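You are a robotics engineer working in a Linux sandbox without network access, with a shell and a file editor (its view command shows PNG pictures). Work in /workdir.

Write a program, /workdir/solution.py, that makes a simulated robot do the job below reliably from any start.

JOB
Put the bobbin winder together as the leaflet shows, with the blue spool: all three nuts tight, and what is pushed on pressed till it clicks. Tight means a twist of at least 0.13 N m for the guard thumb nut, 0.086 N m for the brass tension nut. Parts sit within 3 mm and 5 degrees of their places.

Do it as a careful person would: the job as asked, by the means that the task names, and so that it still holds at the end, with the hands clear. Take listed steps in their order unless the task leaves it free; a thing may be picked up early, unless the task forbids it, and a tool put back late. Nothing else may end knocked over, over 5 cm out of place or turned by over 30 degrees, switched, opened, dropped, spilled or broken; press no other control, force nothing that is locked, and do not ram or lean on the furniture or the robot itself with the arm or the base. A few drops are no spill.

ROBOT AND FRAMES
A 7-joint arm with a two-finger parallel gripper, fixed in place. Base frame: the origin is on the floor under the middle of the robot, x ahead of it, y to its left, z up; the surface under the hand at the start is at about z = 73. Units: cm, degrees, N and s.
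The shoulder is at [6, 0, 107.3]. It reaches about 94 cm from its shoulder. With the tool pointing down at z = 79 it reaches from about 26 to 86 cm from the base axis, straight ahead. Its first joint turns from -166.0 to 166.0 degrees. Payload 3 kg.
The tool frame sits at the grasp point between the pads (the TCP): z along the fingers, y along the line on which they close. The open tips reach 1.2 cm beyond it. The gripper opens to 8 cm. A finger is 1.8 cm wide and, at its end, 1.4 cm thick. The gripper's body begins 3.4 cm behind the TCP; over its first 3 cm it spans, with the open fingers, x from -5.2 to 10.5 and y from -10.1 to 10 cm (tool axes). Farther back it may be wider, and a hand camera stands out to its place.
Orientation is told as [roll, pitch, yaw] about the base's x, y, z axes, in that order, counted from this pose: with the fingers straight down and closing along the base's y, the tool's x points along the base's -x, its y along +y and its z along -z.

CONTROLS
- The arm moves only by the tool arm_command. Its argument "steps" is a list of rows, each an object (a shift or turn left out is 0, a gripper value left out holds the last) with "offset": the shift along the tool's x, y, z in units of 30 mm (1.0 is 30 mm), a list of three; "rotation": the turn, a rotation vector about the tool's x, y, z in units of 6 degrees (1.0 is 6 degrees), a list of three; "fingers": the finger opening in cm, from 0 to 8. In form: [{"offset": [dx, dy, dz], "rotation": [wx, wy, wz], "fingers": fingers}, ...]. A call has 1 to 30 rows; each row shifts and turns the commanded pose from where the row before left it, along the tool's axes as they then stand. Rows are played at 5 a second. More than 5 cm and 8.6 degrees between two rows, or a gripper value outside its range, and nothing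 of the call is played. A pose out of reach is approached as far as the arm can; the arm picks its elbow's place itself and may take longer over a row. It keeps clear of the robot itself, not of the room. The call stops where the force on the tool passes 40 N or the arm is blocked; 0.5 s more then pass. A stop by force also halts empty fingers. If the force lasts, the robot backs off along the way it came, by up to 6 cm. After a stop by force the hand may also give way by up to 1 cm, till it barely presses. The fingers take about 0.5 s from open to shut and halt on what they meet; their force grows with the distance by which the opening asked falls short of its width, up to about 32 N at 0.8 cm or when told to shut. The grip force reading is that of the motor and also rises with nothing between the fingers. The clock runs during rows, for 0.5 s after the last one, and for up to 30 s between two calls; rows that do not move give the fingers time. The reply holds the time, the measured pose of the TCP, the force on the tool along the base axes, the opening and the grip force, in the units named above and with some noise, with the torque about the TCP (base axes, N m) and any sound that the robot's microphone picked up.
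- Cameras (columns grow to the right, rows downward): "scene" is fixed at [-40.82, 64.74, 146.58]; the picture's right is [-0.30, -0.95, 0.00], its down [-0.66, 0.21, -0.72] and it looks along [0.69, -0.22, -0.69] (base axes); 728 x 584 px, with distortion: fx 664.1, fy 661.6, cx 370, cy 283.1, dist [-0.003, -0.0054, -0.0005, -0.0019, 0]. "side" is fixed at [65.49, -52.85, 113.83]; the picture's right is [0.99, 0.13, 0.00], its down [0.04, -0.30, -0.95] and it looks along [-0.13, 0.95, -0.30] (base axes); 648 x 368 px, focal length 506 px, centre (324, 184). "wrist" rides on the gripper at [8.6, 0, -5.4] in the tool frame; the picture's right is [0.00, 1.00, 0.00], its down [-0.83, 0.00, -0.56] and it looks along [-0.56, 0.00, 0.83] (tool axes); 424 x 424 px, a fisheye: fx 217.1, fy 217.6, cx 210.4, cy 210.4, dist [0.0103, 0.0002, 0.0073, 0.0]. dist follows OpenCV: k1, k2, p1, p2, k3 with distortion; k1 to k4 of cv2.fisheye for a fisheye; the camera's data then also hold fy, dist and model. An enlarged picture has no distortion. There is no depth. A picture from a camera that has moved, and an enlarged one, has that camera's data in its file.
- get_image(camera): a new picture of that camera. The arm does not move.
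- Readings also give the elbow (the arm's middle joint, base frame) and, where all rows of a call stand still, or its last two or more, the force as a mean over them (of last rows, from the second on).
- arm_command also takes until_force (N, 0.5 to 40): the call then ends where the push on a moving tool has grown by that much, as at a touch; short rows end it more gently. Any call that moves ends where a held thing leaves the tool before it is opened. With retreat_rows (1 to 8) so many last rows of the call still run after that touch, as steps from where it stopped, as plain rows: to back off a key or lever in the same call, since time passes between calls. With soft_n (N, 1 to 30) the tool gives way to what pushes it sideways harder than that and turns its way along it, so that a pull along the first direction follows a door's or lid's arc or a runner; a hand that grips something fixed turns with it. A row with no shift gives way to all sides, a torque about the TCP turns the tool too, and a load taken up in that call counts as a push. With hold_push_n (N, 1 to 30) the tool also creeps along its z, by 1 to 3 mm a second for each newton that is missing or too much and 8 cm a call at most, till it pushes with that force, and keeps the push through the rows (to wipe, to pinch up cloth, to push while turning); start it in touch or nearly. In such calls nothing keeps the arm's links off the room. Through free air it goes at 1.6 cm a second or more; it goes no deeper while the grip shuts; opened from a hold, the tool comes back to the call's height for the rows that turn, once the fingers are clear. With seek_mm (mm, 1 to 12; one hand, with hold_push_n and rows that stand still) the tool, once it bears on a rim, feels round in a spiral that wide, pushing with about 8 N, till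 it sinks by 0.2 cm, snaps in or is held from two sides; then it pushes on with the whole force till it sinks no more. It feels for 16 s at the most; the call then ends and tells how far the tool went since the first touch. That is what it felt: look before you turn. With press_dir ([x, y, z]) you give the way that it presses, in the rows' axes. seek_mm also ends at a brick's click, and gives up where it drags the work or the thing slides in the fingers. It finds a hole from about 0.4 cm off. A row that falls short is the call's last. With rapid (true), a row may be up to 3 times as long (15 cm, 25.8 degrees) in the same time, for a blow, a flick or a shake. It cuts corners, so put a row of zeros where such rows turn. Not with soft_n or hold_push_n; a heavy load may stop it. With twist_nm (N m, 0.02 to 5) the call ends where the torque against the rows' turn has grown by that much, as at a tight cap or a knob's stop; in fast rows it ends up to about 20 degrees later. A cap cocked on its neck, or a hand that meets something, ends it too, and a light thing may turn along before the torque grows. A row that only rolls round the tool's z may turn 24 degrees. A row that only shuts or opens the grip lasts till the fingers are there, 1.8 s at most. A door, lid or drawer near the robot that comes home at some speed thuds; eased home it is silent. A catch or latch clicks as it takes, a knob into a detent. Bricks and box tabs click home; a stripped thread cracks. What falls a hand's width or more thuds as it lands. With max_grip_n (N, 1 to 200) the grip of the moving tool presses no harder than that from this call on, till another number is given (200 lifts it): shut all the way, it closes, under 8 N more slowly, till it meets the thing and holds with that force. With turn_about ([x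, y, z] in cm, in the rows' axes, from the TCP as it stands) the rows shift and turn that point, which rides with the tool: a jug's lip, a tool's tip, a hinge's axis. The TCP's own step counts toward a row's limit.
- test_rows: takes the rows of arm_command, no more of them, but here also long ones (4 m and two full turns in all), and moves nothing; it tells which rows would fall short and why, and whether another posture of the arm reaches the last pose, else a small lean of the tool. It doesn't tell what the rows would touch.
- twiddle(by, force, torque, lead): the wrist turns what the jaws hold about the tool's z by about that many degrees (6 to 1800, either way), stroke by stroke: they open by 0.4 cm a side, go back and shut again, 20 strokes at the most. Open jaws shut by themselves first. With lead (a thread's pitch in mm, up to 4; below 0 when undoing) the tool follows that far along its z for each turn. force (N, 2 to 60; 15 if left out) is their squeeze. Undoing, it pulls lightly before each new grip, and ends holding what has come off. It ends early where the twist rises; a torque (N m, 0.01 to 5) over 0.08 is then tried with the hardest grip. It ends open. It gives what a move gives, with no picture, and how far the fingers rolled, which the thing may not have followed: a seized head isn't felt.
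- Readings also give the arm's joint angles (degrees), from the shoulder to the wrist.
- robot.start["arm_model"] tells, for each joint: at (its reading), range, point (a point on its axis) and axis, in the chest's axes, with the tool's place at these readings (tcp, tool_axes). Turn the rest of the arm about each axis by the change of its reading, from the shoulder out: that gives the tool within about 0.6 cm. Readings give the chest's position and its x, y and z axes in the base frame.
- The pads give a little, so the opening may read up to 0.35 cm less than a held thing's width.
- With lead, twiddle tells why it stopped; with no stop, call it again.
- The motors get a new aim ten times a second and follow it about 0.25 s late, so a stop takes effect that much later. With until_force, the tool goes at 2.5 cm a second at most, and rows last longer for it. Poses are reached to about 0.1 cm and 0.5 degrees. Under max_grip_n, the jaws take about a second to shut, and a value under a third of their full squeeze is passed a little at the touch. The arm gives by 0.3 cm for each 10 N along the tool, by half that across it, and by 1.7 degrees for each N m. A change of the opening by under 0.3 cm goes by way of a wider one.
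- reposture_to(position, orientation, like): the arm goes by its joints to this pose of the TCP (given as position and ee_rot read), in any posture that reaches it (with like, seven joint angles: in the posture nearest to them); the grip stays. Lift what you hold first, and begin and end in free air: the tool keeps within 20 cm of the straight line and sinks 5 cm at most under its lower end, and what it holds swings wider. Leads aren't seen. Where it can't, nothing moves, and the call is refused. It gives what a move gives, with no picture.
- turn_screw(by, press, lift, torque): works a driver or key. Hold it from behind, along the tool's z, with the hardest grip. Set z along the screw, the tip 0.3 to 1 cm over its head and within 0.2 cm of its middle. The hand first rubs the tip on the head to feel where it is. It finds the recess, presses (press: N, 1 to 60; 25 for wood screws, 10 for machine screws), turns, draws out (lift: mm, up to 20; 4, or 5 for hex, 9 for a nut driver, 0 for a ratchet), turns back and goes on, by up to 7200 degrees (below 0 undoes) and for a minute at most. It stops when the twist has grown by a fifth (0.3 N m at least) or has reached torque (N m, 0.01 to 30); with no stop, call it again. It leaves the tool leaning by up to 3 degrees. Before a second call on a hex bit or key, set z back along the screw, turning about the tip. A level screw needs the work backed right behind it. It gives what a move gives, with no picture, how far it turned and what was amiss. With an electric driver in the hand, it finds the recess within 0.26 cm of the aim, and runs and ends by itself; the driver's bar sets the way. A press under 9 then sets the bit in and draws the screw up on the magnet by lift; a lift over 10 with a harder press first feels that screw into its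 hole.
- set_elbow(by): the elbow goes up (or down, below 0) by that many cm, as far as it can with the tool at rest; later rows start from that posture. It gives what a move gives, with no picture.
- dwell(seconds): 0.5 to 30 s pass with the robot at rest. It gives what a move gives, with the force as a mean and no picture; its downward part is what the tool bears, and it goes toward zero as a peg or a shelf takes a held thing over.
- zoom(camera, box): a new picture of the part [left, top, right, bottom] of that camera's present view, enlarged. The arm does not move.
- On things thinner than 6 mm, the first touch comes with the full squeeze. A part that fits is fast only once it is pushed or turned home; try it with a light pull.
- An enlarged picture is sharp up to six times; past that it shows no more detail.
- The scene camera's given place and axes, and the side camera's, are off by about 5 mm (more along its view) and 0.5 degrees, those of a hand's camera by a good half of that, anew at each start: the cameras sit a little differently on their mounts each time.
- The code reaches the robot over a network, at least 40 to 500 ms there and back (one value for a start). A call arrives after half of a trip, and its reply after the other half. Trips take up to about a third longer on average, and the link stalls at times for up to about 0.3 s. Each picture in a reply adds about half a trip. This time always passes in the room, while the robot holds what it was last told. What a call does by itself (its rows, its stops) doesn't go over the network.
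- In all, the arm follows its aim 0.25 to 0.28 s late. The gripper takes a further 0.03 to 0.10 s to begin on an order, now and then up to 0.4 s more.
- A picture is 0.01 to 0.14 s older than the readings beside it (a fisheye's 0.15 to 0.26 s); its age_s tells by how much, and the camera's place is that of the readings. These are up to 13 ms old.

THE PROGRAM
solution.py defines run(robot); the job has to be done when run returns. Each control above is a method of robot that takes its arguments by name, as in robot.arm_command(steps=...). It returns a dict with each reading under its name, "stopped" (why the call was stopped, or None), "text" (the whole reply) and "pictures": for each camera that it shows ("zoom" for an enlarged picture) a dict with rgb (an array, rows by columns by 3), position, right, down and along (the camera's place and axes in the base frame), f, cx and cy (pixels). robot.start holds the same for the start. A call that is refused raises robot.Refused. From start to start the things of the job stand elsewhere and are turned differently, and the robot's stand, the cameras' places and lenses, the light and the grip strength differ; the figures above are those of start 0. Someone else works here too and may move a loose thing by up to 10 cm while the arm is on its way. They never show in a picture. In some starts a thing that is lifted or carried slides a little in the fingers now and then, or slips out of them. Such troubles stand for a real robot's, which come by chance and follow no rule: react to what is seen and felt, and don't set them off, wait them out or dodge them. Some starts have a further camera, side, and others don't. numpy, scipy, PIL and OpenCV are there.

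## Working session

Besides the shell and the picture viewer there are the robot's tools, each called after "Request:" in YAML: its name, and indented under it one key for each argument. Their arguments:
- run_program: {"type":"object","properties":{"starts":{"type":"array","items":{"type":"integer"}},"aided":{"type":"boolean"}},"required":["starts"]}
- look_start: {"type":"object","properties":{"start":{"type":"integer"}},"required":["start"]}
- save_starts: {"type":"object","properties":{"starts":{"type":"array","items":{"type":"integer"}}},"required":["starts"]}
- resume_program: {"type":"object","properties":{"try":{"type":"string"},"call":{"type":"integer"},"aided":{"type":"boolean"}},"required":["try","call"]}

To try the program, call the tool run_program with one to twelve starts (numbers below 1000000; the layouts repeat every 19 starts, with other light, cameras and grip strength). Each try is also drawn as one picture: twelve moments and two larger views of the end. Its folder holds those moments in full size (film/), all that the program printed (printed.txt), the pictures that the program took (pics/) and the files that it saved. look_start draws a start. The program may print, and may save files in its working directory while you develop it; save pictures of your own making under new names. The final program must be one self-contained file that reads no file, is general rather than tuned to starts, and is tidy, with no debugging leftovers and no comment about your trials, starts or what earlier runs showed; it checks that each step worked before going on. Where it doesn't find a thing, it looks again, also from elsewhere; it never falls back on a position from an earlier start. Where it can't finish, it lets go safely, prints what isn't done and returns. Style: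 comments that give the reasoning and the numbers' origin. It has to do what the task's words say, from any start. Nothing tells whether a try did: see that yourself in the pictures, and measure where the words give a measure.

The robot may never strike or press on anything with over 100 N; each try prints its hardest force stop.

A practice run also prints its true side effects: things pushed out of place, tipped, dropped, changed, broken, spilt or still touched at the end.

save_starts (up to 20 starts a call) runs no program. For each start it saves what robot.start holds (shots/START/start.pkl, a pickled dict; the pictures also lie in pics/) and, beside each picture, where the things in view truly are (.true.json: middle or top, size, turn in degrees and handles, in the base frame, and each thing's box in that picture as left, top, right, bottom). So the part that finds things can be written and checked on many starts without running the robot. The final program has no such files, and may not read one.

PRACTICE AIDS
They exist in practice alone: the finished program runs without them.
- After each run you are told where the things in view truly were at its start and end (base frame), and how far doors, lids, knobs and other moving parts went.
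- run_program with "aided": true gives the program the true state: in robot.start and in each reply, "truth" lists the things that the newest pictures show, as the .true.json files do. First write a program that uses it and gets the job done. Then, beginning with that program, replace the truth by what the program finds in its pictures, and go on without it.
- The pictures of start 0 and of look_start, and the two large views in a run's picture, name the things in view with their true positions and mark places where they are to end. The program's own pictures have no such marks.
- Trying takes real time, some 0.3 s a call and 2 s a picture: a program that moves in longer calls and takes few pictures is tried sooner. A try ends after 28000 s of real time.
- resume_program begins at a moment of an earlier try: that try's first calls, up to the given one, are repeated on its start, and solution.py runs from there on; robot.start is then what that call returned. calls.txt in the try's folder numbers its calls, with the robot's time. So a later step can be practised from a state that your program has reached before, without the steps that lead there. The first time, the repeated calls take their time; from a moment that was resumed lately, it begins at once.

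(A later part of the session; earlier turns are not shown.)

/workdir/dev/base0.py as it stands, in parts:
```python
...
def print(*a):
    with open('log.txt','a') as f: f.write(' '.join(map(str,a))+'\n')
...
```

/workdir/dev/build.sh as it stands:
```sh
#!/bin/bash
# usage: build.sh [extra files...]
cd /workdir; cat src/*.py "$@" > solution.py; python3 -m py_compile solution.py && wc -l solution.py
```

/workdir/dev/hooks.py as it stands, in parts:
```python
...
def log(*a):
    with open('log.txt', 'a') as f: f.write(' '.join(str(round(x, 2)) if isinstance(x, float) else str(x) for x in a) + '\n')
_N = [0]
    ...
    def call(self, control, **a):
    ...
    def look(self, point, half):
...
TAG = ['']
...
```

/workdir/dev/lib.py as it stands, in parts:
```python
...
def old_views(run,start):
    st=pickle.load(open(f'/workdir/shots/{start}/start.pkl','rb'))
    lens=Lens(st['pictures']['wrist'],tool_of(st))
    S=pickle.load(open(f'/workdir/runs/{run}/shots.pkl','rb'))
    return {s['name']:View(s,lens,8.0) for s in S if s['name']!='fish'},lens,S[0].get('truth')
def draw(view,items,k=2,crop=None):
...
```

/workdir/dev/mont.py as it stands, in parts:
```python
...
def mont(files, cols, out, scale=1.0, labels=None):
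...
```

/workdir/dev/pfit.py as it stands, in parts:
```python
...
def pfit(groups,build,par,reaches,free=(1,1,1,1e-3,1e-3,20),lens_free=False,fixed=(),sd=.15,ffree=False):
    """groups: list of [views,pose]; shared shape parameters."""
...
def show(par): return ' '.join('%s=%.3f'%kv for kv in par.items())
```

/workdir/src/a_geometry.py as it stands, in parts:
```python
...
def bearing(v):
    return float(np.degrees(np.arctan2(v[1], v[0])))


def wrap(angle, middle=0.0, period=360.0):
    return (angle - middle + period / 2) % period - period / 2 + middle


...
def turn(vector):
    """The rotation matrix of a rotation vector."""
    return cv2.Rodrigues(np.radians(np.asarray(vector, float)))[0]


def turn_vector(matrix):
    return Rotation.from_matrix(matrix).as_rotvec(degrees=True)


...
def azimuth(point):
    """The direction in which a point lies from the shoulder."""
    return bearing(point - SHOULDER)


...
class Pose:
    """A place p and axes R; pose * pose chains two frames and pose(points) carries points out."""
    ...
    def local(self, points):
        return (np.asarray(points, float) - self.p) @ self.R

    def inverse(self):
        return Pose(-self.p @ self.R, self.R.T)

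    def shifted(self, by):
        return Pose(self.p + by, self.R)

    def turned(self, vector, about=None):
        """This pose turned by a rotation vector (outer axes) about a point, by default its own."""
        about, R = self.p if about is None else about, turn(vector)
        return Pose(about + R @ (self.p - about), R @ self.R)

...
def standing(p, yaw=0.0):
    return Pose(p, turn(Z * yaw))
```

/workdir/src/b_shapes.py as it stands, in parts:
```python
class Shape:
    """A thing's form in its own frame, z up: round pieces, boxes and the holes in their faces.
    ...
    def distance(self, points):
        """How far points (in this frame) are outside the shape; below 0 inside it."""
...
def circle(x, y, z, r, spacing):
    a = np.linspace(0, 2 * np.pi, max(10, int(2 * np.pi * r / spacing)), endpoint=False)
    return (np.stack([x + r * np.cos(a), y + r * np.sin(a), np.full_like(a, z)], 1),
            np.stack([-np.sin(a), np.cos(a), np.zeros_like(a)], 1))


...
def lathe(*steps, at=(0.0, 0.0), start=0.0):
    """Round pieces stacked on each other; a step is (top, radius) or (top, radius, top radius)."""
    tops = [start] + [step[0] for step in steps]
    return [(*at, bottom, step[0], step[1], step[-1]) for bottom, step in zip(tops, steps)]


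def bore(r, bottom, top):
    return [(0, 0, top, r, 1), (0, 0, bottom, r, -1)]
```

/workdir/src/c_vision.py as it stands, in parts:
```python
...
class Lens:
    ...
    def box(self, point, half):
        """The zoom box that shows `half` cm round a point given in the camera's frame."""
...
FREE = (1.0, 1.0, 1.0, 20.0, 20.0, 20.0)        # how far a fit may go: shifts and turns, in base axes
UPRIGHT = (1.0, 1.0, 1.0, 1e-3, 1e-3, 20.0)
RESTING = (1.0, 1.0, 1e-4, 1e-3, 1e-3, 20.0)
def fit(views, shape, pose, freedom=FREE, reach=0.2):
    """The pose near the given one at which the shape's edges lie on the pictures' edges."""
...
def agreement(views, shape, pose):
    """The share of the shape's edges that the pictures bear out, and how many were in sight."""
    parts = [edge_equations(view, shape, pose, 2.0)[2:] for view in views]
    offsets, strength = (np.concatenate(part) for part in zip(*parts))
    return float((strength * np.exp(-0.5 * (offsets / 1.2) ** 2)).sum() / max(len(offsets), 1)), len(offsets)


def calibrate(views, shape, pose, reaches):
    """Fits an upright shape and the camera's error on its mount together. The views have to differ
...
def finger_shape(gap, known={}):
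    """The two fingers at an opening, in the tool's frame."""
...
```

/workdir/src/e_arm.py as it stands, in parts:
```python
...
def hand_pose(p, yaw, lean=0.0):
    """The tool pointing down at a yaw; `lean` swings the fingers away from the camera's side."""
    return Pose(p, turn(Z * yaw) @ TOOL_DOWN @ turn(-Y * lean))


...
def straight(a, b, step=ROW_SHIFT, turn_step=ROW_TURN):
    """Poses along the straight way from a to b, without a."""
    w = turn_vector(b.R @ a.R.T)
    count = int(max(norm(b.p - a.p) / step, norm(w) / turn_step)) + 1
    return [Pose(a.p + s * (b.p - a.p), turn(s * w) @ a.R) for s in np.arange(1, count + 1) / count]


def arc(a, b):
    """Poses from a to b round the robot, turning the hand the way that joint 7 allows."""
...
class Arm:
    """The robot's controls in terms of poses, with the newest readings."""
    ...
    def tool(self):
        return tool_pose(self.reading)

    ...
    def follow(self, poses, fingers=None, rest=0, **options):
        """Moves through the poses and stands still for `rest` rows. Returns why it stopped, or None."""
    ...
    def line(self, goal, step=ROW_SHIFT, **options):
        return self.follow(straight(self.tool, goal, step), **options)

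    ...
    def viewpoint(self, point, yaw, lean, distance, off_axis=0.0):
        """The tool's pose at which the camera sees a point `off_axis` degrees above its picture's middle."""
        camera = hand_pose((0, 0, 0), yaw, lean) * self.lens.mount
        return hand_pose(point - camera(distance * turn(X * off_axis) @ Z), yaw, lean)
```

View /tmp/a.png

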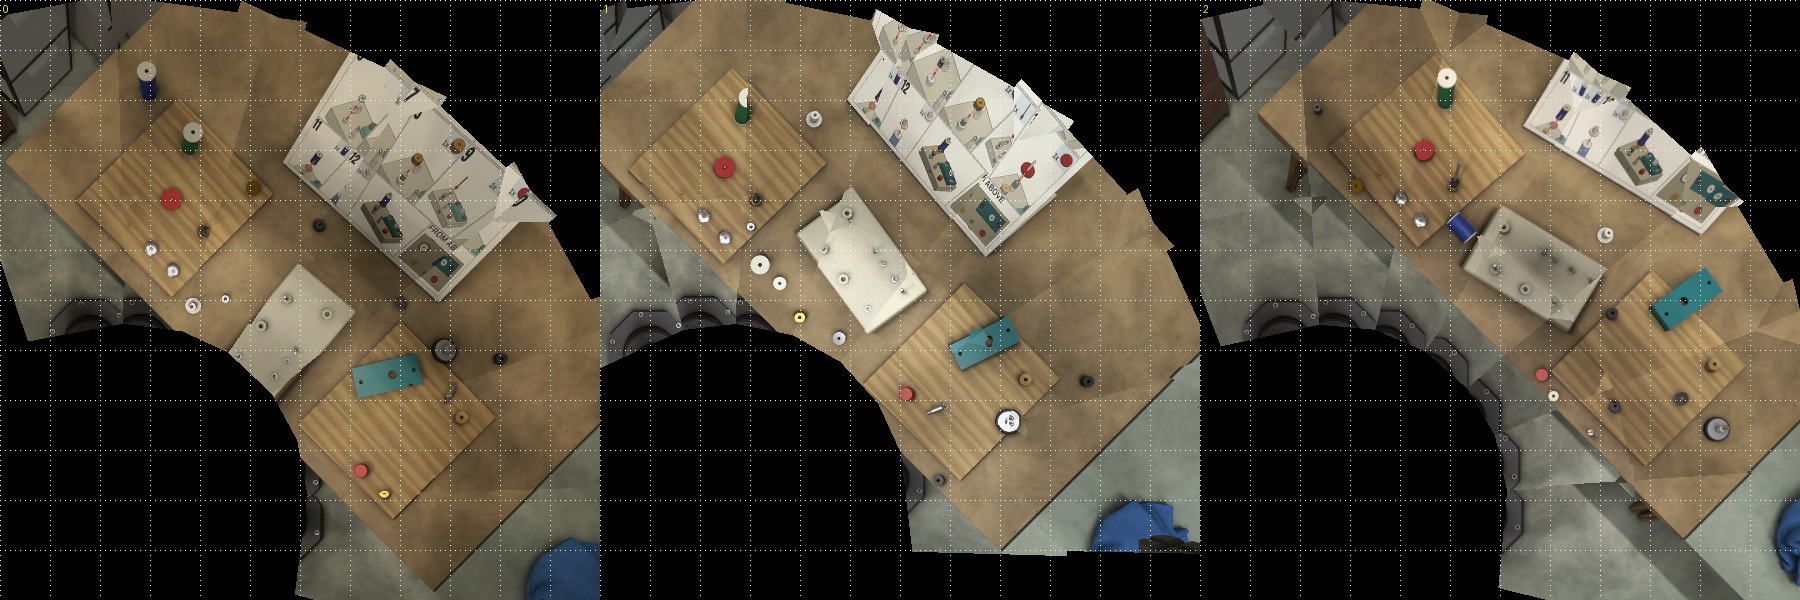

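```bash
cd /workdir && cat > src/d_things.py <<'E'
# ----------------------------------------------------------------------------------------------
# The things. Their sizes were measured by fitting these shapes to enlarged wrist pictures.
# ----------------------------------------------------------------------------------------------

TABLE, BOARD = 73.0, 73.8           # heights of the table's top and of the two boards on it
BODY_HEIGHT = 4.2

# Places on the body, from the middle of its top; x runs to the right as the leaflet's view from above has it.
SPOOL_BOSS, POST_BOSS, TENSION_STUD = (-8.5, 3.0), (0.5, -4.5), (-6.0, -4.2)
PULLEY_PIN, WHEEL_PIN, KNOB_PIN = (2.5, 3.0), (6.07, 3.0), (7.5, -4.2)
GUARD_STUDS = (0.0, 3.0), (10.2, 3.0)


def stud(top):
    return (top - 0.1, 0.3), (top, 0.3, 0.2)


def pin(top):
    return (top - 0.25, 0.3), (top, 0.3, 0.12)


def eye(z, r):
    points, tangents = circle(0, 0, 0, r, 0.12)
    return points[:, [0, 2, 1]] + Z * z, tangents[:, [0, 2, 1]]


FITTINGS = dict(
    pieces=(lathe((1.3, 0.9), at=SPOOL_BOSS) + lathe((1.3, 0.9), at=POST_BOSS)
            + lathe(*stud(3.0), at=GUARD_STUDS[0]) + lathe(*stud(3.0), at=GUARD_STUDS[1])
            + lathe((0.2, 0.465), *pin(1.33), at=PULLEY_PIN) + lathe((0.2, 0.57), *pin(1.77), at=WHEEL_PIN)
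            + lathe((0.2, 0.59), *pin(1.33), at=KNOB_PIN) + lathe((0.78, 0.9), *stud(4.0), at=TENSION_STUD)),
    holes=[(*SPOOL_BOSS, 1.3, 0.445, 1), (*POST_BOSS, 1.3, 0.445, 1)])
BODY = Shape(**FITTINGS, boxes=[(0, 0, -BODY_HEIGHT, 0, 12.5, 7.0)])
# The case's edges are rounded, so exact fits go by the fittings alone.
BODY_TOP = Shape(**FITTINGS, spacing=0.12)

PULLEY = Shape(lathe((1.2, 1.0)), holes=bore(0.33, 0, 1.2))
WHEEL = Shape(lathe((1.0, 2.45), (2.6, 0.7), *pin(3.9)), holes=[(0, 0, 1.0, 2.1, 1)])
GUARD = Shape(boxes=[(0, 0, 0, 1.9, 6.3, 2.9)],
              holes=[(-5.1, 0, 1.9, 0.365, 1), (5.1, 0, 1.9, 0.365, 1), (0.97, 0, 1.9, 0.83, 1)])
THUMB_NUT = Shape(lathe((0.3, 0.7), (1.3, 1.1)), holes=bore(0.335, 0, 1.3))
POST = Shape(lathe((0.25, 0.12, 0.3), (1.25, 0.3), (3.5, 0.6)), wires=[eye(4.15, 0.57), eye(4.15, 0.41)])
KNOB = Shape(lathe((1.75, 1.38, 1.3)))
BOBBIN = Shape(lathe((0.1, 1.25), (1.0, 0.46), (1.1, 1.25)), holes=bore(0.32, 0, 1.1))
DISC = Shape(lathe((0.28, 1.3), start=0.12), holes=bore(0.36, 0, 0.4))
SPRING = Shape(lathe((1.4, 0.74)), holes=bore(0.35, 0, 1.4))
BRASS_NUT = Shape(lathe((0.3, 0.7), (1.3, 1.3)), holes=bore(0.335, 0, 1.3))
SPOOL_PIN = Shape(lathe((0.25, 0.12, 0.3), (1.2, 0.3), (2.2, 0.89), *pin(9.2)))
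FELT = Shape(lathe((0.4, 2.0)), holes=bore(0.38, 0, 0.4))
SPOOL = Shape(lathe((0.17, 1.7), (5.03, 1.62), (5.2, 1.7)), holes=bore(0.36, 0, 5.2))
CAP = Shape(lathe((0.3, 1.6), (1.6, 0.8)), holes=bore(0.33, 0, 1.6))
SOCKET = Shape(lathe((1.4, 1.19)), holes=[(0, 0, 1.4, 0.355, 1)])


E
cat > /tmp/m.py <<'E'
exec(open('/workdir/dev/pfit.py').read())
G=[];H=[];LL={}
for s,b,lf in ((2,(24,25,-45),((37,68),(67.6,40))),(16,(20,32,-44),((29.6,80),(57.4,49))),(0,(35,35,-45),((45,75),(80.4,53.2)))):
    V,l,T=old_views('007_start%d'%s,s)
    vs=[v for k,v in V.items() if 'body' in k and k[-1]!='7']
    c=T[0]['centre']
    p=calibrate(vs,BODY,standing([c[0],c[1],77.2],T[0]['yaw']),[.6,.5,.5,.4,.3,.3,.2])
    p=calibrate(vs,BODY_TOP,p,[.2,.1,.1,.05]);print(p.p,p.yaw,l.error.p,turn_vector(l.error.R),agreement(vs,BODY_TOP,p))
    LL[s]=(l.error.p,l.error.R)
    vs=[v for k,v in V.items() if 'body' not in k]
    pin_=[t for t in T if t['name']=='spool pin'][0]['centre']
    G.append([vs,pin_,T]);a,b_=np.array(lf);H.append([vs,standing([*(a+b_)/2,73],bearing(b_-a))])
pickle.dump(LL,open('/tmp/lens007.pkl','wb'))
par=dict(xl=-31.5,xr=31.5,y=18.7,a=13.5,b=14.2,w=60.)
def build(p): return Shape(boxes=[(p['xl'],p['y'],0,.8,p['a'],p['b']),(p['xr'],p['y'],0,.8,p['a'],p['b']),(0,35,-.01,0,p['w'],35)],spacing=.3)
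sh=build(par);groups=[]
for vs,pin_,T in G:
    P=[fit(vs,sh,standing([*pin_[:2],73],y)*Pose([20.5+d,-19.5,0]),(3,3,1e-4,1e-3,1e-3,20),1.5) for y in (-48,-45,-42) for d in (-1,0,1)]
    groups.append([vs,max(P,key=lambda p:agreement(vs,sh,p)[0])])
par=pfit(groups,build,par,[1,.8,.6,.4,.3,.2,.2],free=RESTING,sd=1)
print(show(par))
for (vs,p),(_,_,T) in zip(groups,G):
    print(p.p,p.yaw,agreement(vs,build(par),p),[(t['name'],p.local(t['centre'])[:2]) for t in T if t['name'] in('spool pin','felt pad','tension disc')])
    P=[fit(vs,SOCKET,standing(p([38+dx,28+dy,.8])),RESTING,.6) for dx in np.arange(-3,4,1) for dy in np.arange(-3,4,1)]
    q=max(P,key=lambda p:agreement(vs,SOCKET,p)[0]);print('socket',p.local(q.p),agreement(vs,SOCKET,q))
pickle.dump([(g[1].p,g[1].R) for g in groups],open('/tmp/bench007.pkl','wb'))
vs,p=groups[0]
mont([draw(v,[(build(par),p)],k=1) for v in vs[:12]],4,'/tmp/a.png')
E
python3 /tmp/m.py
```

```text
[36.978 32.79  77.281] -130.14017366837209 [ 0.122 -0.193  0.25 ] [-0.322 -0.024  0.099] (0.7749696534450788, 13449)
[32.39  46.859 77.233] -53.54588501000518 [-0.163 -0.147 -0.336] [ 0.176 -0.448 -0.127] (0.7895957500631607, 13295)
[46.316 46.    77.246] -30.981984380084455 [-0.265 -0.013 -0.271] [-0.249  0.585 -0.062] (0.7335164950600815, 13523)
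xl=-31.521 xr=31.489 y=18.987 a=13.468 b=14.464 w=60.998
[23.622 24.992 73.   ] -45.05269227136192 (0.8951486709649181, 1324) [('tension disc', array([-21.525,   8.456])), ('tension disc', array([-27.536,   8.379])), ('felt pad', array([-31.575,  17.922])), ('spool pin', array([-22.524,  17.93 ]))]
socket [40.039 27.972  0.8  ] (0.9082446801492295, 237)
[12.941 30.347 73.   ] -47.85103083259505 (0.2683436722733418, 1291) [('tension disc', array([-21.263,   9.074])), ('tension disc', array([-27.269,   8.846])), ('felt pad', array([-31.628,  18.186])), ('spool pin', array([-22.656,  18.562]))]
socket [41.607 25.899  0.8  ] (0.3418964551880694, 420)
[31.607 34.152 73.   ] -48.992948444523144 (0.3099157233852034, 1422) [('tension disc', array([-21.479,   8.595])), ('tension disc', array([-27.433,   8.605])), ('felt pad', array([-31.499,  18.103])), ('spool pin', array([-22.496,  18.094]))]
socket [39.376 24.442  0.8  ] (0.7073553721887647, 174)
```

```bash
cd /workdir && cat >> src/d_things.py <<'E'
# The bench's frame is at the middle of the table's front edge, with x along that edge.
BOARDS = Shape(boxes=[(x, 19.0, 0, 0.8, 13.5, 14.5) for x in (-31.5, 31.5)], spacing=0.3)


class Kind:
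    """A kind of part. The TCP grips it at height `grip` of its axis, where it is `width` across."""

    def __init__(self, name, shape, grip, width, symmetry=0):
        self.name, self.shape, self.grip, self.width, self.symmetry = name, shape, grip, width, symmetry


# Each grip leaves the fingertips, 1.2 cm beyond the TCP, about 0.25 cm short of what lies under them.
KINDS = {kind.name: kind for kind in (
    Kind('drive wheel', WHEEL, 2.45, 1.4), Kind('motor pulley', PULLEY, 1.45, 2.0),
    Kind('wheel guard', GUARD, 1.5, 5.8, symmetry=1), Kind('thumb nut', THUMB_NUT, 1.5, 2.25),
    Kind('guide post', POST, 2.75, 1.2, symmetry=2), Kind('speed knob', KNOB, 1.5, 2.76),
    Kind('bobbin', BOBBIN, 1.35, 2.5), Kind('tension disc', DISC, 0.9, 2.6),
    Kind('spring', SPRING, 1.45, 1.5), Kind('brass nut', BRASS_NUT, 1.5, 2.65),
    Kind('spool pin', SPOOL_PIN, 6.6, 0.6), Kind('felt pad', FELT, 0.9, 4.0),
    Kind('blue spool', SPOOL, 3.6, 3.4), Kind('spool cap', CAP, 1.7, 1.6),
    Kind('green spool', SPOOL, 3.6, 3.4))}


class Step:
    """A part's place on the body. It meets its pin, stud or hole at height `entry` and ends at `z`."""

    def __init__(self, name, at, z, entry, clicks=False, torque=0.0, on=None):
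        self.kind, self.seat, self.depth = KINDS[name], Pose((*at, z)), entry - z
        self.clicks, self.torque, self.on = clicks, torque, on


# The leaflet's steps in order. The heights are the sums of the sizes above.
STEPS = [
    Step('drive wheel', WHEEL_PIN, 0.2, 1.77, clicks=True),
    Step('motor pulley', PULLEY_PIN, 0.2, 1.33, clicks=True),
    Step('wheel guard', (5.1, 3.0), 0.0, 4.1),
    Step('thumb nut', GUARD_STUDS[0], 1.9, 3.0, torque=0.13),
    Step('thumb nut', GUARD_STUDS[1], 1.9, 3.0, torque=0.13),
    Step('guide post', POST_BOSS, 0.05, 1.3, clicks=True),
    Step('speed knob', KNOB_PIN, 0.2, 1.33, clicks=True),
    Step('bobbin', WHEEL_PIN, 2.8, 4.1, clicks=True, on='drive wheel'),
    Step('tension disc', TENSION_STUD, 0.78, 4.0),
    Step('tension disc', TENSION_STUD, 1.18, 4.0),
    Step('spring', TENSION_STUD, 1.58, 4.0),
    Step('brass nut', TENSION_STUD, 2.98, 4.0, torque=0.086),
    Step('spool pin', SPOOL_BOSS, 0.1, 1.3, clicks=True),
    Step('felt pad', SPOOL_BOSS, 2.3, 9.3, on='spool pin'),
    Step('blue spool', SPOOL_BOSS, 2.7, 9.3, on='spool pin'),
    Step('spool cap', SPOOL_BOSS, 7.9, 9.3, clicks=True, on='spool pin'),
]


class Thing:
    def __init__(self, kind, pose):
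        self.kind, self.shape, self.pose, self.fitted = kind, kind.shape, pose, False

    @property
    def middle(self):
        return self.pose(self.shape.middle)


E
cat > src/f_room.py <<'E'
# ----------------------------------------------------------------------------------------------
# What stands where, and whether the hand has room.
# ----------------------------------------------------------------------------------------------

def box_skin(xs, ys, zs, spacing):
    """Points on the faces of a box."""
    ticks = [np.linspace(a, b, int(np.ceil(abs(b - a) / spacing)) + 1) for a, b in (xs, ys, zs)]
    grid = np.stack(np.meshgrid(*ticks, indexing='ij'), -1)
    skin = np.ones(grid.shape[:3], bool)
    skin[1:-1, 1:-1, 1:-1] = False
    return grid[skin]


def hand_skin():
    """Points on the hand behind the fingers, in the tool's frame, as the side camera shows it."""
    palm = box_skin((-1, 1), (-10.2, 10.2), (-10.8, -3.5), 0.7)
    palm[:, 0] *= np.interp(palm[:, 2], (-10.8, -3.5), (2.7, 1.9))
    corners = np.array([(9.6, -5.0), (10.9, -7.0), (8.8, -8.5), (7.5, -6.6), (9.6, -5.0), (8.8, -8.5), (2.7, -9.2)])
    camera = [(x, y, z) for a, b in zip(corners, corners[1:]) for x, z in np.linspace(a, b, 6) for y in (-1.4, 0, 1.4)]
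    wrist = [circle(0, 0, z, 5.0, 1.5)[0] for z in np.arange(-11, -26, -2.0)]
    return np.vstack([palm, camera, box_skin((-5.2, -2.9), (-2, 2), (-8.3, -4.5), 0.9),
                      box_skin((-2.5, 2.5), (-8.8, 10.7), (-14.5, -10.8), 1.9), *wrist])


HAND = hand_skin()


def finger_skin(gap):
    return np.vstack([box_skin((x - a, x + a), (y - b, y + b), (z0, z1), 0.5)
                      for x, y, z0, z1, a, b in FINGER_BOXES(gap)])


def FINGER_BOXES(gap):
    return [(x, y, z0, 1.2 if z1 > 0 else z1, min(a, 0.9), b) for x, y, z0, z1, a, b in finger_shape(gap).boxes]


class Room:
    """What is known of the table and all that stands on it."""

    def __init__(self):
        self.table = TABLE
        self.body = self.bench = self.leaflet = None
        self.things = []

    def solids(self, skip=()):
        fixed = [(BODY, self.body), (BOARDS, self.bench)]
        return ([(shape, pose) for shape, pose in fixed if pose is not None]
                + [(thing.shape, thing.pose) for thing in self.things if thing not in skip])

    def clearance(self, points, skip=(), enough=3.0):
        """How near points come to anything, up to `enough`."""
        nearest = min(enough, points[:, 2].min() - self.table)
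        for shape, pose in self.solids(skip):
            local = pose.local(points)
            near = (local[:, 2] < shape.top + nearest) & (np.hypot(local[:, 0], local[:, 1]) < shape.radius + nearest)
            if near.any():
                nearest = min(nearest, shape.distance(local[near]).min())
            if nearest < 0:
                break
        return nearest


E
cat > /tmp/exp1.py <<'E'

NAMES={'drive wheel':'drive wheel','motor pulley':'motor pulley','wheel guard':'wheel guard','guard thumb nut':'thumb nut','thread guide post':'guide post','speed knob':'speed knob','empty bobbin':'bobbin','tension disc':'tension disc','tension spring':'spring','brass tension nut':'brass nut','spool pin':'spool pin','felt pad':'felt pad','tall blue spool':'blue spool'}
def truth_room(T):
    room=Room()
    for t in T:
        if t['name'] in NAMES:
            k=KINDS[NAMES[t['name']]]
            room.things.append(Thing(k,standing([*t['centre'][:2],t['foot_top_z'][0]],t['yaw'])))
        elif 'body' in t['name']: room.body=standing([*t['centre'][:2],77.2],t['yaw'])
    return room
def travel(arm,goal,z=94,rest=3,fingers=None):
    a=arm.tool;up=a.shifted(Z*max(0,z-a.p[2]));over=goal.shifted(Z*max(0,z-goal.p[2]))
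    P=straight(a,up)+[up]+arc(up,over)+[over]+straight(over,goal)
    while P:
        arm.follow(P[:26],fingers=fingers,rest=0 if len(P)>26 else rest);P=P[26:]
def see(arm,room,p,half,held=None):
    v=arm.look(p,half);v.blockers=room.solids();return v
def tr(arm,name):
    r=arm.robot.get_image(camera='scene');_N[0]+=1
    return [(t['centre'],t['yaw'],t['tilt'],t['foot_top_z']) for t in r['truth'] if NAMES.get(t['name'])==name]
def desc(p): return '%s tilt %.1f yaw %.1f'%(np.round(p.p,3),p.tilt,p.yaw)
def cal(arm,room):
    vs=[];c=room.body.p;az=azimuth(c)
    for dy,lean,dist,off in [(0,0,27,15),(0,25,30,0),(0,-25,27,10),(-90,0,25,0),(90,0,25,0),(180,0,25,0)]:
        travel(arm,arm.viewpoint(c,az+dy,lean,dist,off),z=88,rest=5)
        for x in (-5,5): vs.append(arm.look(room.body([x,0,1]),6.5))
    p=calibrate(vs,BODY,room.body,[.6,.5,.5,.4,.3,.3,.2]);room.body=calibrate(vs,BODY_TOP,p,[.2,.1,.1,.05,.05])
    log('body',desc(room.body),agreement(vs,BODY_TOP,room.body),arm.lens.error.p,turn_vector(arm.lens.error.R))
def pick(arm,room,th,lean=0,yaw=None):
    k=th.kind;TAG[0]=k.name
    def g():
        y=azimuth(th.pose.p)+(yaw or 0)
        if k.symmetry: y=wrap(th.pose.yaw,y+30,180)
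        return hand_pose(th.pose(Z*k.grip),y,lean)
    travel(arm,g().shifted(Z*11),rest=4,fingers=8);vs=[see(arm,room,th.middle,k.shape.size+.7)]
    P=[th.pose]+([th.pose*Pose((0,0,0),turn(Z*a)) for a in ((180,) if k.symmetry==1 else range(15,180,15))] if k.symmetry else [])
    th.pose=max((fit(vs,k.shape,p,RESTING,.3) for p in P),key=lambda p:agreement(vs,k.shape,p)[0])
    arm.line(g().shifted(Z*4.5),rest=4);vs.append(see(arm,room,th.middle,k.shape.size+.5))
    p=fit(vs,k.shape,th.pose,FREE,.15);log('free',desc(p));th.pose=fit(vs,k.shape,th.pose,UPRIGHT,.15);log('upright',desc(th.pose),agreement(vs,k.shape,th.pose))
    G=g();arm.line(G.shifted(Z*2),fingers=min(8,k.width+1.6),rest=1);arm.line(G,step=1,rest=1,until_force=6);log('err',arm.tool.p-G.p)
    arm.follow([],rest=2,fingers=0);log('err',arm.tool.p-G.p)
    hold=arm.tool.inverse()*th.pose
    arm.line(arm.tool.shifted(Z*5),step=1.5,rest=3)
    return inhand(arm,room,th,hold)
def inhand(arm,room,th,hold):
    k=th.kind;th.pose=arm.tool*hold
    v=see(arm,room,th.middle,k.shape.size+.4)
    p=fit([v],k.shape,th.pose,FREE,.15);log('prior',hold.p,hold.axis,'free',(arm.tool.inverse()*p).p,(arm.tool.inverse()*p).axis,agreement([v],k.shape,p))
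    p=fit([v],k.shape,th.pose,(.3,.3,.01,3,3,3),.15);h=arm.tool.inverse()*p;log('   zfix',h.p,h.axis,agreement([v],k.shape,p))
    th.pose=p;return h
def place(arm,room,th,hold,step,yaw=None):
    k=th.kind
    def goal(up):
        seat=room.body*step.seat
        if step.on: 
            b=[t for t in room.things if t.kind.name==step.on][0];seat=Pose(b.pose(Z*(seat.p[2]-b.pose.p[2])),seat.R)
        if k.symmetry==1: return seat.shifted(Z*up)*hold.inverse()
        want=azimuth(seat.p)+30 if yaw is None else wrap(room.body.yaw+yaw,azimuth(seat.p)+45,180)
        t=seat*hold.inverse();t=t.turned(Z*(want-bearing(t.R[:,1])+90),seat.p)
        return t.shifted(Z*up)
    hover=step.depth+1.0+.8*min(k.shape.radius,2.5)
    travel(arm,goal(hover),rest=4);th.pose=arm.tool*hold
    top=room.body(step.seat.p+Z*step.depth);v=see(arm,room,top-Z*.5,2.5 if not k.symmetry==1 else 7)
    if step.on:
        b=[t for t in room.things if t.kind.name==step.on][0];p=fit([v],b.shape,b.pose,(.3,.3,1e-4,1e-3,1e-3,1e-3),.15);log('base moved',p.p-b.pose.p,agreement([v],b.shape,p));b.pose=p
    else:
        v.blockers=[s for s in v.blockers if s[0] is not BODY]
        p=fit([v],BODY_TOP,room.body,(.3,.3,1e-4,1e-3,1e-3,1e-3),.15);log('body moved',p.p-room.body.p,agreement([v],BODY_TOP,p));room.body=p
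    hold=inhand(arm,room,th,hold)
    for up in (1.0,.3):
        G=goal(step.depth+up);arm.line(G,step=1,rest=2);log('err',arm.tool.p-G.p,turn_vector(arm.tool.R@G.R.T))
    def h(): return room.body.local((arm.tool*hold).p)-step.seat.p
    arm.line(goal(-.3),step=.3,until_force=5,soft_n=2);log('after 5N',h(),arm.reading['wrist_torque'])
    if step.clicks:
        for f in (10,20,30):
            arm.line(arm.tool.shifted(-Z*1.5),step=.1,until_force=f);log('after',f,h(),arm.reading['wrist_torque'])
            if 'click' in arm.reading['text']: break
        hold=inhand(arm,room,th,hold);log('seen',h())
    if step.torque:
        for _ in range(4):
            arm.call('twiddle',by=1800,lead=1.0,torque=step.torque*1.3);log('after twiddle',h(),arm.reading['wrist_torque'])
            if 'twist' in arm.reading['text']: break
    arm.follow([],rest=2,fingers=k.width+.8)
    arm.line(arm.tool.shifted(Z*(3+step.depth)),step=1.5,rest=3)
    th.pose=room.body*step.seat;th.fitted=True
    v=see(arm,room,th.middle,k.shape.size+1);p=fit([v],k.shape,th.pose,(.02,.02,1,1e-3,1e-3,1e-3),.3);log('placed',room.body.local(p.p)-step.seat.p,agreement([v],k.shape,p),tr(arm,k.name),'seat',th.pose.p)
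    th.pose=p
def save(arm,room,i): pickle.dump((_N[0],(room.body.p,room.body.R),(arm.lens.error.p,arm.lens.error.R),(arm.lens.given.p,arm.lens.given.R),[(t.kind.name,t.pose.p,t.pose.R,t.fitted) for t in room.things]),open('state%d.pkl'%i,'wb'))
E
cat > /tmp/run1.py <<'E'
def run(robot):
    arm=Arm(robot);T={}
    import json,glob
    for f in glob.glob('/workdir/shots/%d/pics/*.true.json'%(int(os.getcwd().split('start')[-1])%19)):
        for t in json.load(open(f))['things']: T[t['name'],tuple(t['centre'])]=t
    room=truth_room(T.values());cal(arm,room)
    for i,step in enumerate(STEPS[:5]):
        save(arm,room,i);log('=====',i,step.kind.name)
        th=[t for t in room.things if t.kind is step.kind and not t.fitted][0]
        hold=pick(arm,room,th);place(arm,room,th,hold,step,yaw=0 if i==1 else None)
    save(arm,room,5)
E
dev/build.sh dev/hooks.py /tmp/exp1.py /tmp/run1.py
```

```text
891 solution.py
```

Request:
run_program:
  starts: [12]
  aided: true

```text
start 12: the program ran to its end; ended at 527 s after 132 calls; force stops 0; side effects: none; picture: runs/009_start12/film.png
truly, at the start (base frame, cm): bobbin winder body middle [38.1, 40.2, 77.1], turned 158.0 degrees; drive wheel middle [71.0, 3.3, 74.9], turned -47.0 degrees; wheel guard middle [46.3, 11.1, 74.7], turned -14.0 degrees; tension disc middle [14.4, 46.2, 74.8], turned -45.0 degrees; tension disc middle [10.1, 50.4, 74.8], turned -45.0 degrees; tension spring middle [0.3, 54.9, 74.5], turned -50.0 degrees; felt pad middle [14.0, 60.0, 74.8], turned -45.0 degrees; tall blue spool middle [-7.3, 64.2, 75.6], turned -163.0 degrees; motor pulley middle [66.9, -1.4, 73.6], turned -14.0 degrees; guard thumb nut middle [83.0, 12.6, 73.6], turned -87.0 degrees; guard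 thumb nut middle [53.3, 24.5, 74.4], turned 99.0 degrees; empty bobbin middle [66.5, 10.5, 74.3], turned -99.0 degrees; speed knob middle [70.4, 21.6, 74.7], turned 18.0 degrees; thread guide post middle [65.2, 17.1, 74.4], turned -179.0 degrees; brass tension nut middle [0.6, 62.6, 74.4], turned 5.0 degrees; spool pin middle [20.4, 53.6, 78.6], turned -45.0 degrees
truly, at the end (base frame, cm): bobbin winder body middle [38.0, 40.1, 77.1], turned 158.0 degrees; drive wheel middle [31.3, 39.5, 79.3], turned 36.0 degrees; wheel guard middle [32.2, 39.1, 78.1], turned 158.0 degrees; tension disc middle [14.4, 46.2, 74.8], turned -45.0 degrees; tension disc middle [10.1, 50.4, 74.8], turned -45.0 degrees; tension spring middle [0.3, 54.9, 74.5], turned -50.0 degrees; felt pad middle [14.0, 60.0, 74.8], turned -45.0 degrees; tall blue spool middle [-7.3, 64.2, 75.6], turned -163.0 degrees; motor pulley middle [34.6, 38.2, 78.0], turned 137.0 degrees; guard thumb nut middle [36.9, 37.3, 79.7], turned 157.0 degrees; guard thumb nut middle [27.4, 41.1, 79.7], turned 143.0 degrees; empty bobbin middle [66.5, 10.5, 74.3], turned -99.0 degrees; speed knob middle [70.4, 21.6, 74.7], turned 18.0 degrees; thread guide post middle [65.0, 17.1, 74.4], turned -179.0 degrees; brass tension nut middle [0.6, 62.6, 74.4], turned 5.0 degrees; spool pin middle [20.4, 53.6, 78.6], turned -45.0 degrees
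```

```bash
cd /workdir && grep -v ' look ' runs/009_start12/log.txt | cut -c1-420 | awk '/^   #/ && !/until|twiddle|f=0.00/ {next} {print}'
```

```text
body [38.03 40.22 77.27] tilt 0.0 yaw 158.1 (0.796587050547937, 6342) [-0.2   0.03  0.42] [ 0.16 -0.55  0.51]
===== 0 drive wheel
free [70.91  3.32 73.08] tilt 0.7 yaw -47.0
upright [70.93  3.32 73.05] tilt 0.0 yaw -47.0 (0.776991261094922, 807)
   #26 t=51 mv {'steps': 3, 'until_force': 6}  [70.78, 3.24, 75.72] [-0.1, 0.0, 2.8] F [0.0, 0.0, 0.2] gap 2.95 0.0 
err [-0.15 -0.08  0.22]
   #27 t=52 mv {'steps': 2} f=0.00 [70.77, 3.23, 75.71] [-0.1, 0.0, 2.8] F [0.0, -0.8, -0.6] gap 1.34 21.1 ['mean force: [0.22, -0.2, -0.14]']
err [-0.16 -0.09  0.21]
prior [-0.17  0.09  2.66] [-0. -0. -1.] free [-0.12  0.04  2.63] [ 0.  0. -1.] (0.7292089506956567, 245)
   zfix [-0.12  0.04  2.66] [-0.01  0.   -1.  ] (0.7279633205849675, 245)
body moved [-0.01  0.01 -0.  ] (0.7136300579827759, 80)
prior [-0.12  0.04  2.66] [-0.01  0.   -1.  ] free [-0.19  0.06  2.65] [-0. -0. -1.] (0.7065961199330024, 245)
   zfix [-0.19  0.06  2.66] [-0.01 -0.   -1.  ] (0.7084259807116899, 246)
err [0.06 0.05 0.08] [ 0.29 -0.08  0.38]
err [-0.03 -0.06 -0.05] [-0.22 -0.16 -0.12]
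   #35 t=68 mv {'steps': 8, 'until_force': 5, 'soft_n': 2}  [31.35, 39.52, 80.11] [-0.4, -0.1, 87.4] F [-0.3, -1.3, -1.1] gap 1.34 21.0 ["stopped in row 8: the force on the tool changed by as much as was asked; the commanded pose now lies on the row's line, as far along as the tool got"]
after 5N [-0.03 -0.03 -0.02] [-0.03, 0.01, 0.02]
   #36 t=70 mv {'steps': 16, 'until_force': 10}  [31.35, 39.51, 80.11] [-0.4, -0.1, 87.4] F [0.0, -0.8, 1.4] gap 1.34 21.0 ["stopped in row 5: the force on the tool changed by as much as was asked; the commanded pose now lies on the row's line, as far along as the tool got"]
after 10 [-0.04 -0.02 -0.02] [-0.01, 0.03, 0.01]
   #37 t=72 mv {'steps': 16, 'until_force': 20}  [31.33, 39.56, 80.02] [-0.5, -0.4, 87.5] F [0.4, 0.3, -0.4] gap 1.35 20.9 ["stopped in row 10: the force on the tool changed by as much as was asked; the commanded pose now lies on the row's line, as far along as the tool got"]
after 20 [-0.   -0.07 -0.11] [-0.01, -0.04, 0.02]
   #38 t=76 mv {'steps': 16, 'until_force': 30}  [31.33, 39.53, 79.96] [-0.5, -0.5, 87.7] F [-1.2, 0.5, 0.0] gap 1.35 21.4 ["stopped in row 15: the force on the tool changed by as much as was asked; the commanded pose now lies on the row's line, as far along as the tool got"]
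after 30 [-0.01 -0.05 -0.17] [0.05, 0.03, 0.0]
prior [-0.19  0.06  2.66] [-0.01 -0.   -1.  ] free [-0.17  0.02  2.62] [-0.05 -0.   -1.  ] (0.7207301938691958, 241)
   zfix [-0.19  0.02  2.65] [-0.06  0.   -1.  ] (0.7008513203547032, 243)
seen [-0.05 -0.06 -0.16]
placed [-0.06 -0.04  0.01] (0.798048920515006, 394) [([31.4, 39.7, 79.3], 36.0, 0, [77.4, 81.3])] seat [31.28 39.7  77.47]
===== 1 motor pulley
free [66.88 -1.35 73.12] tilt 0.4 yaw -14.0
upright [66.89 -1.35 73.12] tilt 0.0 yaw -14.0 (0.7964148125347449, 195)
   #49 t=93 mv {'steps': 3, 'until_force': 6}  [67.01, -1.34, 74.59] [0.0, -0.3, -1.5] F [-0.5, 0.5, 0.3] gap 3.64 0.1 
err [0.12 0.01 0.02]
   #50 t=94 mv {'steps': 2} f=0.00 [67.01, -1.35, 74.59] [0.0, -0.3, -1.5] F [0.5, -0.4, -0.3] gap 1.86 21.6 ['mean force: [0.02, 0.23, 0.5]']
err [ 0.12 -0.    0.02]
prior [ 0.13 -0.    1.47] [-0.01 -0.   -1.  ] free [0.14 0.04 1.52] [-0.01 -0.   -1.  ] (0.9773957535169072, 71)
   zfix [0.19 0.04 1.49] [-0.01 -0.   -1.  ] (0.8879293851871433, 71)
body moved [ 0.02 -0.04 -0.  ] (0.6062088219009665, 127)
prior [0.19 0.04 1.49] [-0.01 -0.   -1.  ] free [0.04 0.04 1.49] [-0.01 -0.   -1.  ] (0.9833653735650465, 71)
   zfix [0.04 0.04 1.49] [-0.01 -0.   -1.  ] (0.9833534557306188, 71)
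err [ 0.02 -0.03  0.08] [-0.15  0.   -0.2 ]
err [ 0.04 -0.15  0.04] [-0.24  0.04 -0.2 ]
   #59 t=111 mv {'steps': 6, 'until_force': 5, 'soft_n': 2}  [34.6, 38.4, 78.99] [-0.3, -0.6, 158.4] F [-0.4, 0.0, -0.6] gap 1.86 21.1 ['heard: snap', "stopped in row 6: the force on the tool changed by as much as was asked; the commanded pose now lies on the row's line, as far along as the tool got"]
after 5N [ 0.01 -0.03  0.03] [-0.02, 0.0, 0.03]
   #60 t=113 mv {'steps': 16, 'until_force': 10}  [34.59, 38.4, 78.99] [-0.4, -0.6, 158.4] F [0.4, -0.5, 1.0] gap 1.87 20.9 ["stopped in row 5: the force on the tool changed by as much as was asked; the commanded pose now lies on the row's line, as far along as the tool got"]
after 10 [ 0.01 -0.02  0.03] [-0.01, -0.02, -0.02]
   #61 t=116 mv {'steps': 16, 'until_force': 20}  [34.59, 38.4, 78.62] [-0.4, -0.5, 158.4] F [-0.5, 0.2, -0.5] gap 1.82 21.0 ["stopped in row 13: the force on the tool changed by as much as was asked; the commanded pose now lies on the row's line, as far along as the tool got"]
after 20 [ 0.01 -0.02 -0.34] [-0.04, -0.05, -0.02]
   #62 t=120 mv {'steps': 16, 'until_force': 30}  [34.58, 38.4, 78.62] [-0.2, -0.6, 158.4] F [-3.1, -3.9, 2.9] gap 1.82 21.2 ["stopped in row 12: the force on the tool changed by as much as was asked; the commanded pose now lies on the row's line, as far along as the tool got"]
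after 30 [ 0.02 -0.02 -0.34] [0.0, -0.11, 0.01]
prior [0.04 0.04 1.49] [-0.01 -0.   -1.  ] free [0.37 0.1  1.22] [ 0.01 -0.02 -1.  ] (0.3473960636509419, 41)
   zfix [0.   0.06 1.49] [ 0.02  0.01 -1.  ] (0.3507064198862921, 27)
seen [ 0.06  0.   -0.34]
placed [0.02 0.01 0.03] (0.9046499109834798, 93) [([34.6, 38.3, 78.0], 137.0, 0, [77.4, 78.6])] seat [34.61 38.33 77.47]
===== 2 wheel guard
free [46.26 11.12 73.9 ] tilt 0.2 yaw -14.4
upright [46.26 11.12 73.89] tilt 0.0 yaw -14.4 (0.8477891677085392, 430)
   #74 t=139 mv {'steps': 4, 'until_force': 6}  [46.27, 10.99, 75.38] [0.1, 0.0, -14.3] F [0.7, 0.7, 0.9] gap 7.37 0.0 
err [ 0.01 -0.13 -0.01]
   #75 t=140 mv {'steps': 2} f=0.00 [46.26, 10.99, 75.38] [0.1, 0.0, -14.3] F [0.5, -0.4, 0.2] gap 5.76 21.0 ['mean force: [-0.01, -0.11, 0.19]']
err [-0.   -0.13 -0.01]
prior [0.03 0.12 1.49] [ 0.  0. -1.] free [0.   0.01 1.52] [-0.  0. -1.] (0.9166755987659744, 207)
   zfix [0.01 0.01 1.5 ] [-0.  0. -1.] (0.9144209708759221, 207)
body moved [0.   0.02 0.  ] (0.8303520208440159, 147)
prior [0.01 0.01 1.5 ] [-0.  0. -1.] free [-0.07  0.01  1.48] [ 0. -0. -1.] (0.9364759188209403, 207)
   zfix [-0.09  0.01  1.49] [ 0. -0. -1.] (0.9260040020504576, 207)
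err [-0.02  0.04 -0.11] [ 0.25 -0.12  0.33]
err [-0.02 -0.07  0.11] [-0.29 -0.12 -0.17]
   #84 t=160 mv {'steps': 17, 'until_force': 5, 'soft_n': 2}  [32.24, 39.25, 78.77] [0.1, 0.4, 158.0] F [1.4, 0.3, 0.4] gap 5.76 21.0 ["stopped in row 17: the force on the tool changed by as much as was asked; the commanded pose now lies on the row's line, as far along as the tool got"]
after 5N [0.01 0.06 0.01] [0.0, 0.01, -0.01]
placed [-0.01  0.07  0.02] (0.9198391719932956, 175) [([32.2, 39.2, 78.1], 158.0, 0, [77.2, 79.1])] seat [32.2  39.32 77.27]
===== 3 thumb nut
free [82.97 12.59 73.06] tilt 0.2 yaw -87.0
upright [82.98 12.59 73.06] tilt 0.0 yaw -87.0 (0.8502360753938749, 205)
   #94 t=177 mv {'steps': 4, 'until_force': 6}  [83.01, 12.57, 74.54] [0.3, 0.3, 9.1] F [0.3, -0.1, -0.6] gap 3.84 0.1 
err [ 0.03 -0.02 -0.02]
   #95 t=178 mv {'steps': 2} f=0.00 [83.01, 12.57, 74.55] [0.3, 0.3, 9.1] F [0.6, -0.3, 0.4] gap 2.09 20.8 ['mean force: [-0.16, 0.1, -0.03]']
err [ 0.03 -0.02 -0.01]
prior [0.02 0.02 1.49] [ 0.01  0.01 -1.  ] free [-0.01  0.03  1.49] [ 0.    0.01 -1.  ] (0.9649351338128175, 76)
   zfix [-0.01  0.03  1.49] [ 0.    0.01 -1.  ] (0.9646553175793838, 76)
body moved [-0.03  0.02 -0.  ] (0.7950848993722219, 41)
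prior [-0.01  0.03  1.49] [ 0.    0.01 -1.  ] free [-0.01  0.07  1.51] [ 0.  0. -1.] (0.9366146949206254, 76)
   zfix [0.   0.07 1.5 ] [-0.  0. -1.] (0.9284447708557176, 76)
err [ 0.05 -0.02 -0.07] [-0.08 -0.35  0.33]
err [-0.06  0.1   0.03] [-0.12  0.06 -0.17]
   #103 t=192 mv {'steps': 6, 'until_force': 5, 'soft_n': 2}  [36.94, 37.47, 81.39] [0.4, 0.2, 80.3] F [-1.4, -2.4, -1.1] gap 2.09 21.3 ["stopped in row 4: the force on the tool changed by as much as was asked; the commanded pose now lies on the row's line, as far along as the tool got"]
after 5N [ 0.05 -0.02  0.72] [0.01, -0.02, 0.02]
   #104 t=253 twiddle {'by': 1800, 'lead': 1.0, 'torque': 0.17}  [36.94, 37.42, 81.41] [-0.6, 0.7, -90.3] F [0.5, 0.2, -1.4] gap 3.4 0.0 ['mean force: [-0.02, 0.15, -0.04]', 'fingers rolled: 1070.0', 'strokes: 7']
after twiddle [-0.09 -0.03  0.74] [-0.03, 0.02, 0.01]
   #105 t=321 twiddle {'by': 1800, 'lead': 1.0, 'torque': 0.17}  [36.94, 37.35, 81.15] [-0.7, 1.1, -91.0] F [0.4, 1.2, 0.2] gap 3.29 0.1 ['mean force: [0.09, -0.02, -0.15]', 'fingers rolled: 1080.0', 'strokes: 7']
after twiddle [-0.11  0.02  0.48] [0.01, -0.01, -0.03]
   #106 t=344 twiddle {'by': 1800, 'lead': 1.0, 'torque': 0.17}  [36.9, 37.38, 81.12] [0.1, 1.1, -45.9] F [0.5, -0.6, 0.3] gap 3.16 0.1 ['mean force: [-0.06, 0.02, 0.01]', 'fingers rolled: 140.0', 'strokes: 3', 'stopped: the twist at the wrist rose to the torque asked for']
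after twiddle [-0.02 -0.02  0.45] [0.02, 0.01, 0.01]
placed [-0.01  0.04  0.01] (0.8272113993889162, 103) [([36.9, 37.4, 79.7], 157.0, 0, [79.1, 80.4]), ([53.3, 24.5, 74.4], 99.0, 0, [73.8, 75.1])] seat [36.9  37.44 79.17]
===== 4 thumb nut
free [53.24 24.48 73.93] tilt 0.6 yaw 99.0
upright [53.26 24.48 73.93] tilt 0.0 yaw 99.0 (0.7617511627534345, 206)
   #116 t=360 mv {'steps': 3, 'until_force': 6}  [53.23, 24.24, 75.45] [0.1, 0.0, 27.5] F [0.4, -0.8, -0.5] gap 3.8 0.0 
err [-0.03 -0.24  0.02]
   #117 t=361 mv {'steps': 2} f=0.00 [53.23, 24.24, 75.45] [0.1, -0.1, 27.5] F [0.9, 0.0, 0.2] gap 1.99 20.6 ['mean force: [0.04, 0.07, -0.2]']
err [-0.03 -0.24  0.02]
prior [-0.13  0.19  1.52] [-0.  0. -1.] free [-0.14  0.05  1.53] [ 0.01  0.   -1.  ] (0.9634374439856271, 71)
   zfix [-0.13  0.05  1.53] [ 0.01  0.   -1.  ] (0.9591501535269796, 71)
body moved [-0.05 -0.06 -0.  ] (0.7794440476707051, 41)
prior [-0.13  0.05  1.53] [ 0.01  0.   -1.  ] free [-0.15  0.04  1.51] [ 0.01  0.   -1.  ] (0.8799658784863028, 71)
   zfix [-0.17  0.04  1.52] [ 0.01  0.   -1.  ] (0.8689516020543817, 71)
err [ 0.15 -0.07  0.15] [ 0.22 -0.1   0.04]
err [ 0.03  0.04 -0.07] [-0.18 -0.12  0.04]
   #125 t=374 mv {'steps': 6, 'until_force': 5, 'soft_n': 2}  [27.44, 41.06, 81.29] [0.2, 0.9, 92.6] F [0.4, 1.2, -1.0] gap 1.99 21.0 ["stopped in row 5: the force on the tool changed by as much as was asked; the commanded pose now lies on the row's line, as far along as the tool got"]
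after 5N [ 0.   -0.02  0.6 ] [-0.01, -0.01, 0.01]
   #126 t=435 twiddle {'by': 1800, 'lead': 1.0, 'torque': 0.17}  [27.45, 41.18, 80.99] [-0.6, -0.1, -78.3] F [-0.5, -0.1, 0.1] gap 3.23 0.1 ['mean force: [-0.09, -0.04, 0.26]', 'fingers rolled: 1070.0', 'strokes: 7']
after twiddle [-0.17  0.12  0.3 ] [-0.02, 0.0, 0.0]
   #127 t=504 twiddle {'by': 1800, 'lead': 1.0, 'torque': 0.17}  [27.45, 41.03, 80.77] [-0.7, -0.3, -79.1] F [-0.3, 0.1, -0.2] gap 3.23 0.1 ['mean force: [-0.15, -0.12, 0.09]', 'fingers rolled: 1080.0', 'strokes: 7']
after twiddle [-0.23  0.26  0.08] [0.0, -0.02, 0.0]
   #128 t=523 twiddle {'by': 1800, 'lead': 1.0, 'torque': 0.17}  [27.41, 41.05, 80.75] [0.2, 0.5, 75.8] F [-0.3, 0.0, 0.3] gap 3.23 0.0 ['mean force: [0.03, -0.03, -0.12]', 'fingers rolled: 11.0', 'strokes: 2', 'stopped: the twist at the wrist rose to the torque asked for']
after twiddle [-0.01 -0.03  0.06] [0.01, 0.0, 0.02]
placed [-0.01  0.05 -0.08] (0.661032320046043, 103) [([36.9, 37.3, 79.7], 157.0, 0, [79.1, 80.4]), ([27.4, 41.1, 79.7], 143.0, 0, [79.1, 80.4])] seat [27.39 41.19 79.17]
```

```bash
cd /workdir; grep -n heard runs/009_start12/log.txt | cut -c1-200; ls -la --time-style=full-iso runs/009_start12/{start.pkl,state5.pkl}; sed -n '30,40p;128,135p' runs/009_start12/calls.txt | cut -c1-200; grep -c . runs/009_start12/calls.txt; cat runs/009_start12/printed.txt | tail -5; ls runs/009_start12/film
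```

```text
91:   #59 t=111 mv {'steps': 6, 'until_force': 5, 'soft_n': 2}  [34.6, 38.4, 78.99] [-0.3, -0.6, 158.4] F [-0.4, 0.0, -0.6] gap 1.86 21.1 ['heard: snap', "stopped in row 6: the force on the tool chang
-rw-r--r-- 1 agent agent 543810 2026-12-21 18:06:50.988788445 +0000 runs/009_start12/start.pkl
-rw-r--r-- 1 agent agent   3203 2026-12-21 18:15:08.034461861 +0000 runs/009_start12/state5.pkl
30 61.4 s arm_command
31 61.7 s zoom
32 62.1 s zoom
33 64.1 s arm_command
34 65.5 s arm_command
35 67.9 s arm_command
36 69.7 s arm_command
37 72.5 s arm_command
38 76.2 s arm_command
39 76.5 s zoom
40 78.1 s arm_command
128 523.0 s twiddle
129 524.2 s arm_command
130 526.2 s arm_command
131 526.4 s zoom
132 526.9 s get_image
132
00_0s.png
01_20s.png
02_42s.png
03_68s.png
04_87s.png
05_109s.png
06_125s.png
07_149s.png
08_174s.png
09_344s.png
10_435s.png
11_527s.png
```

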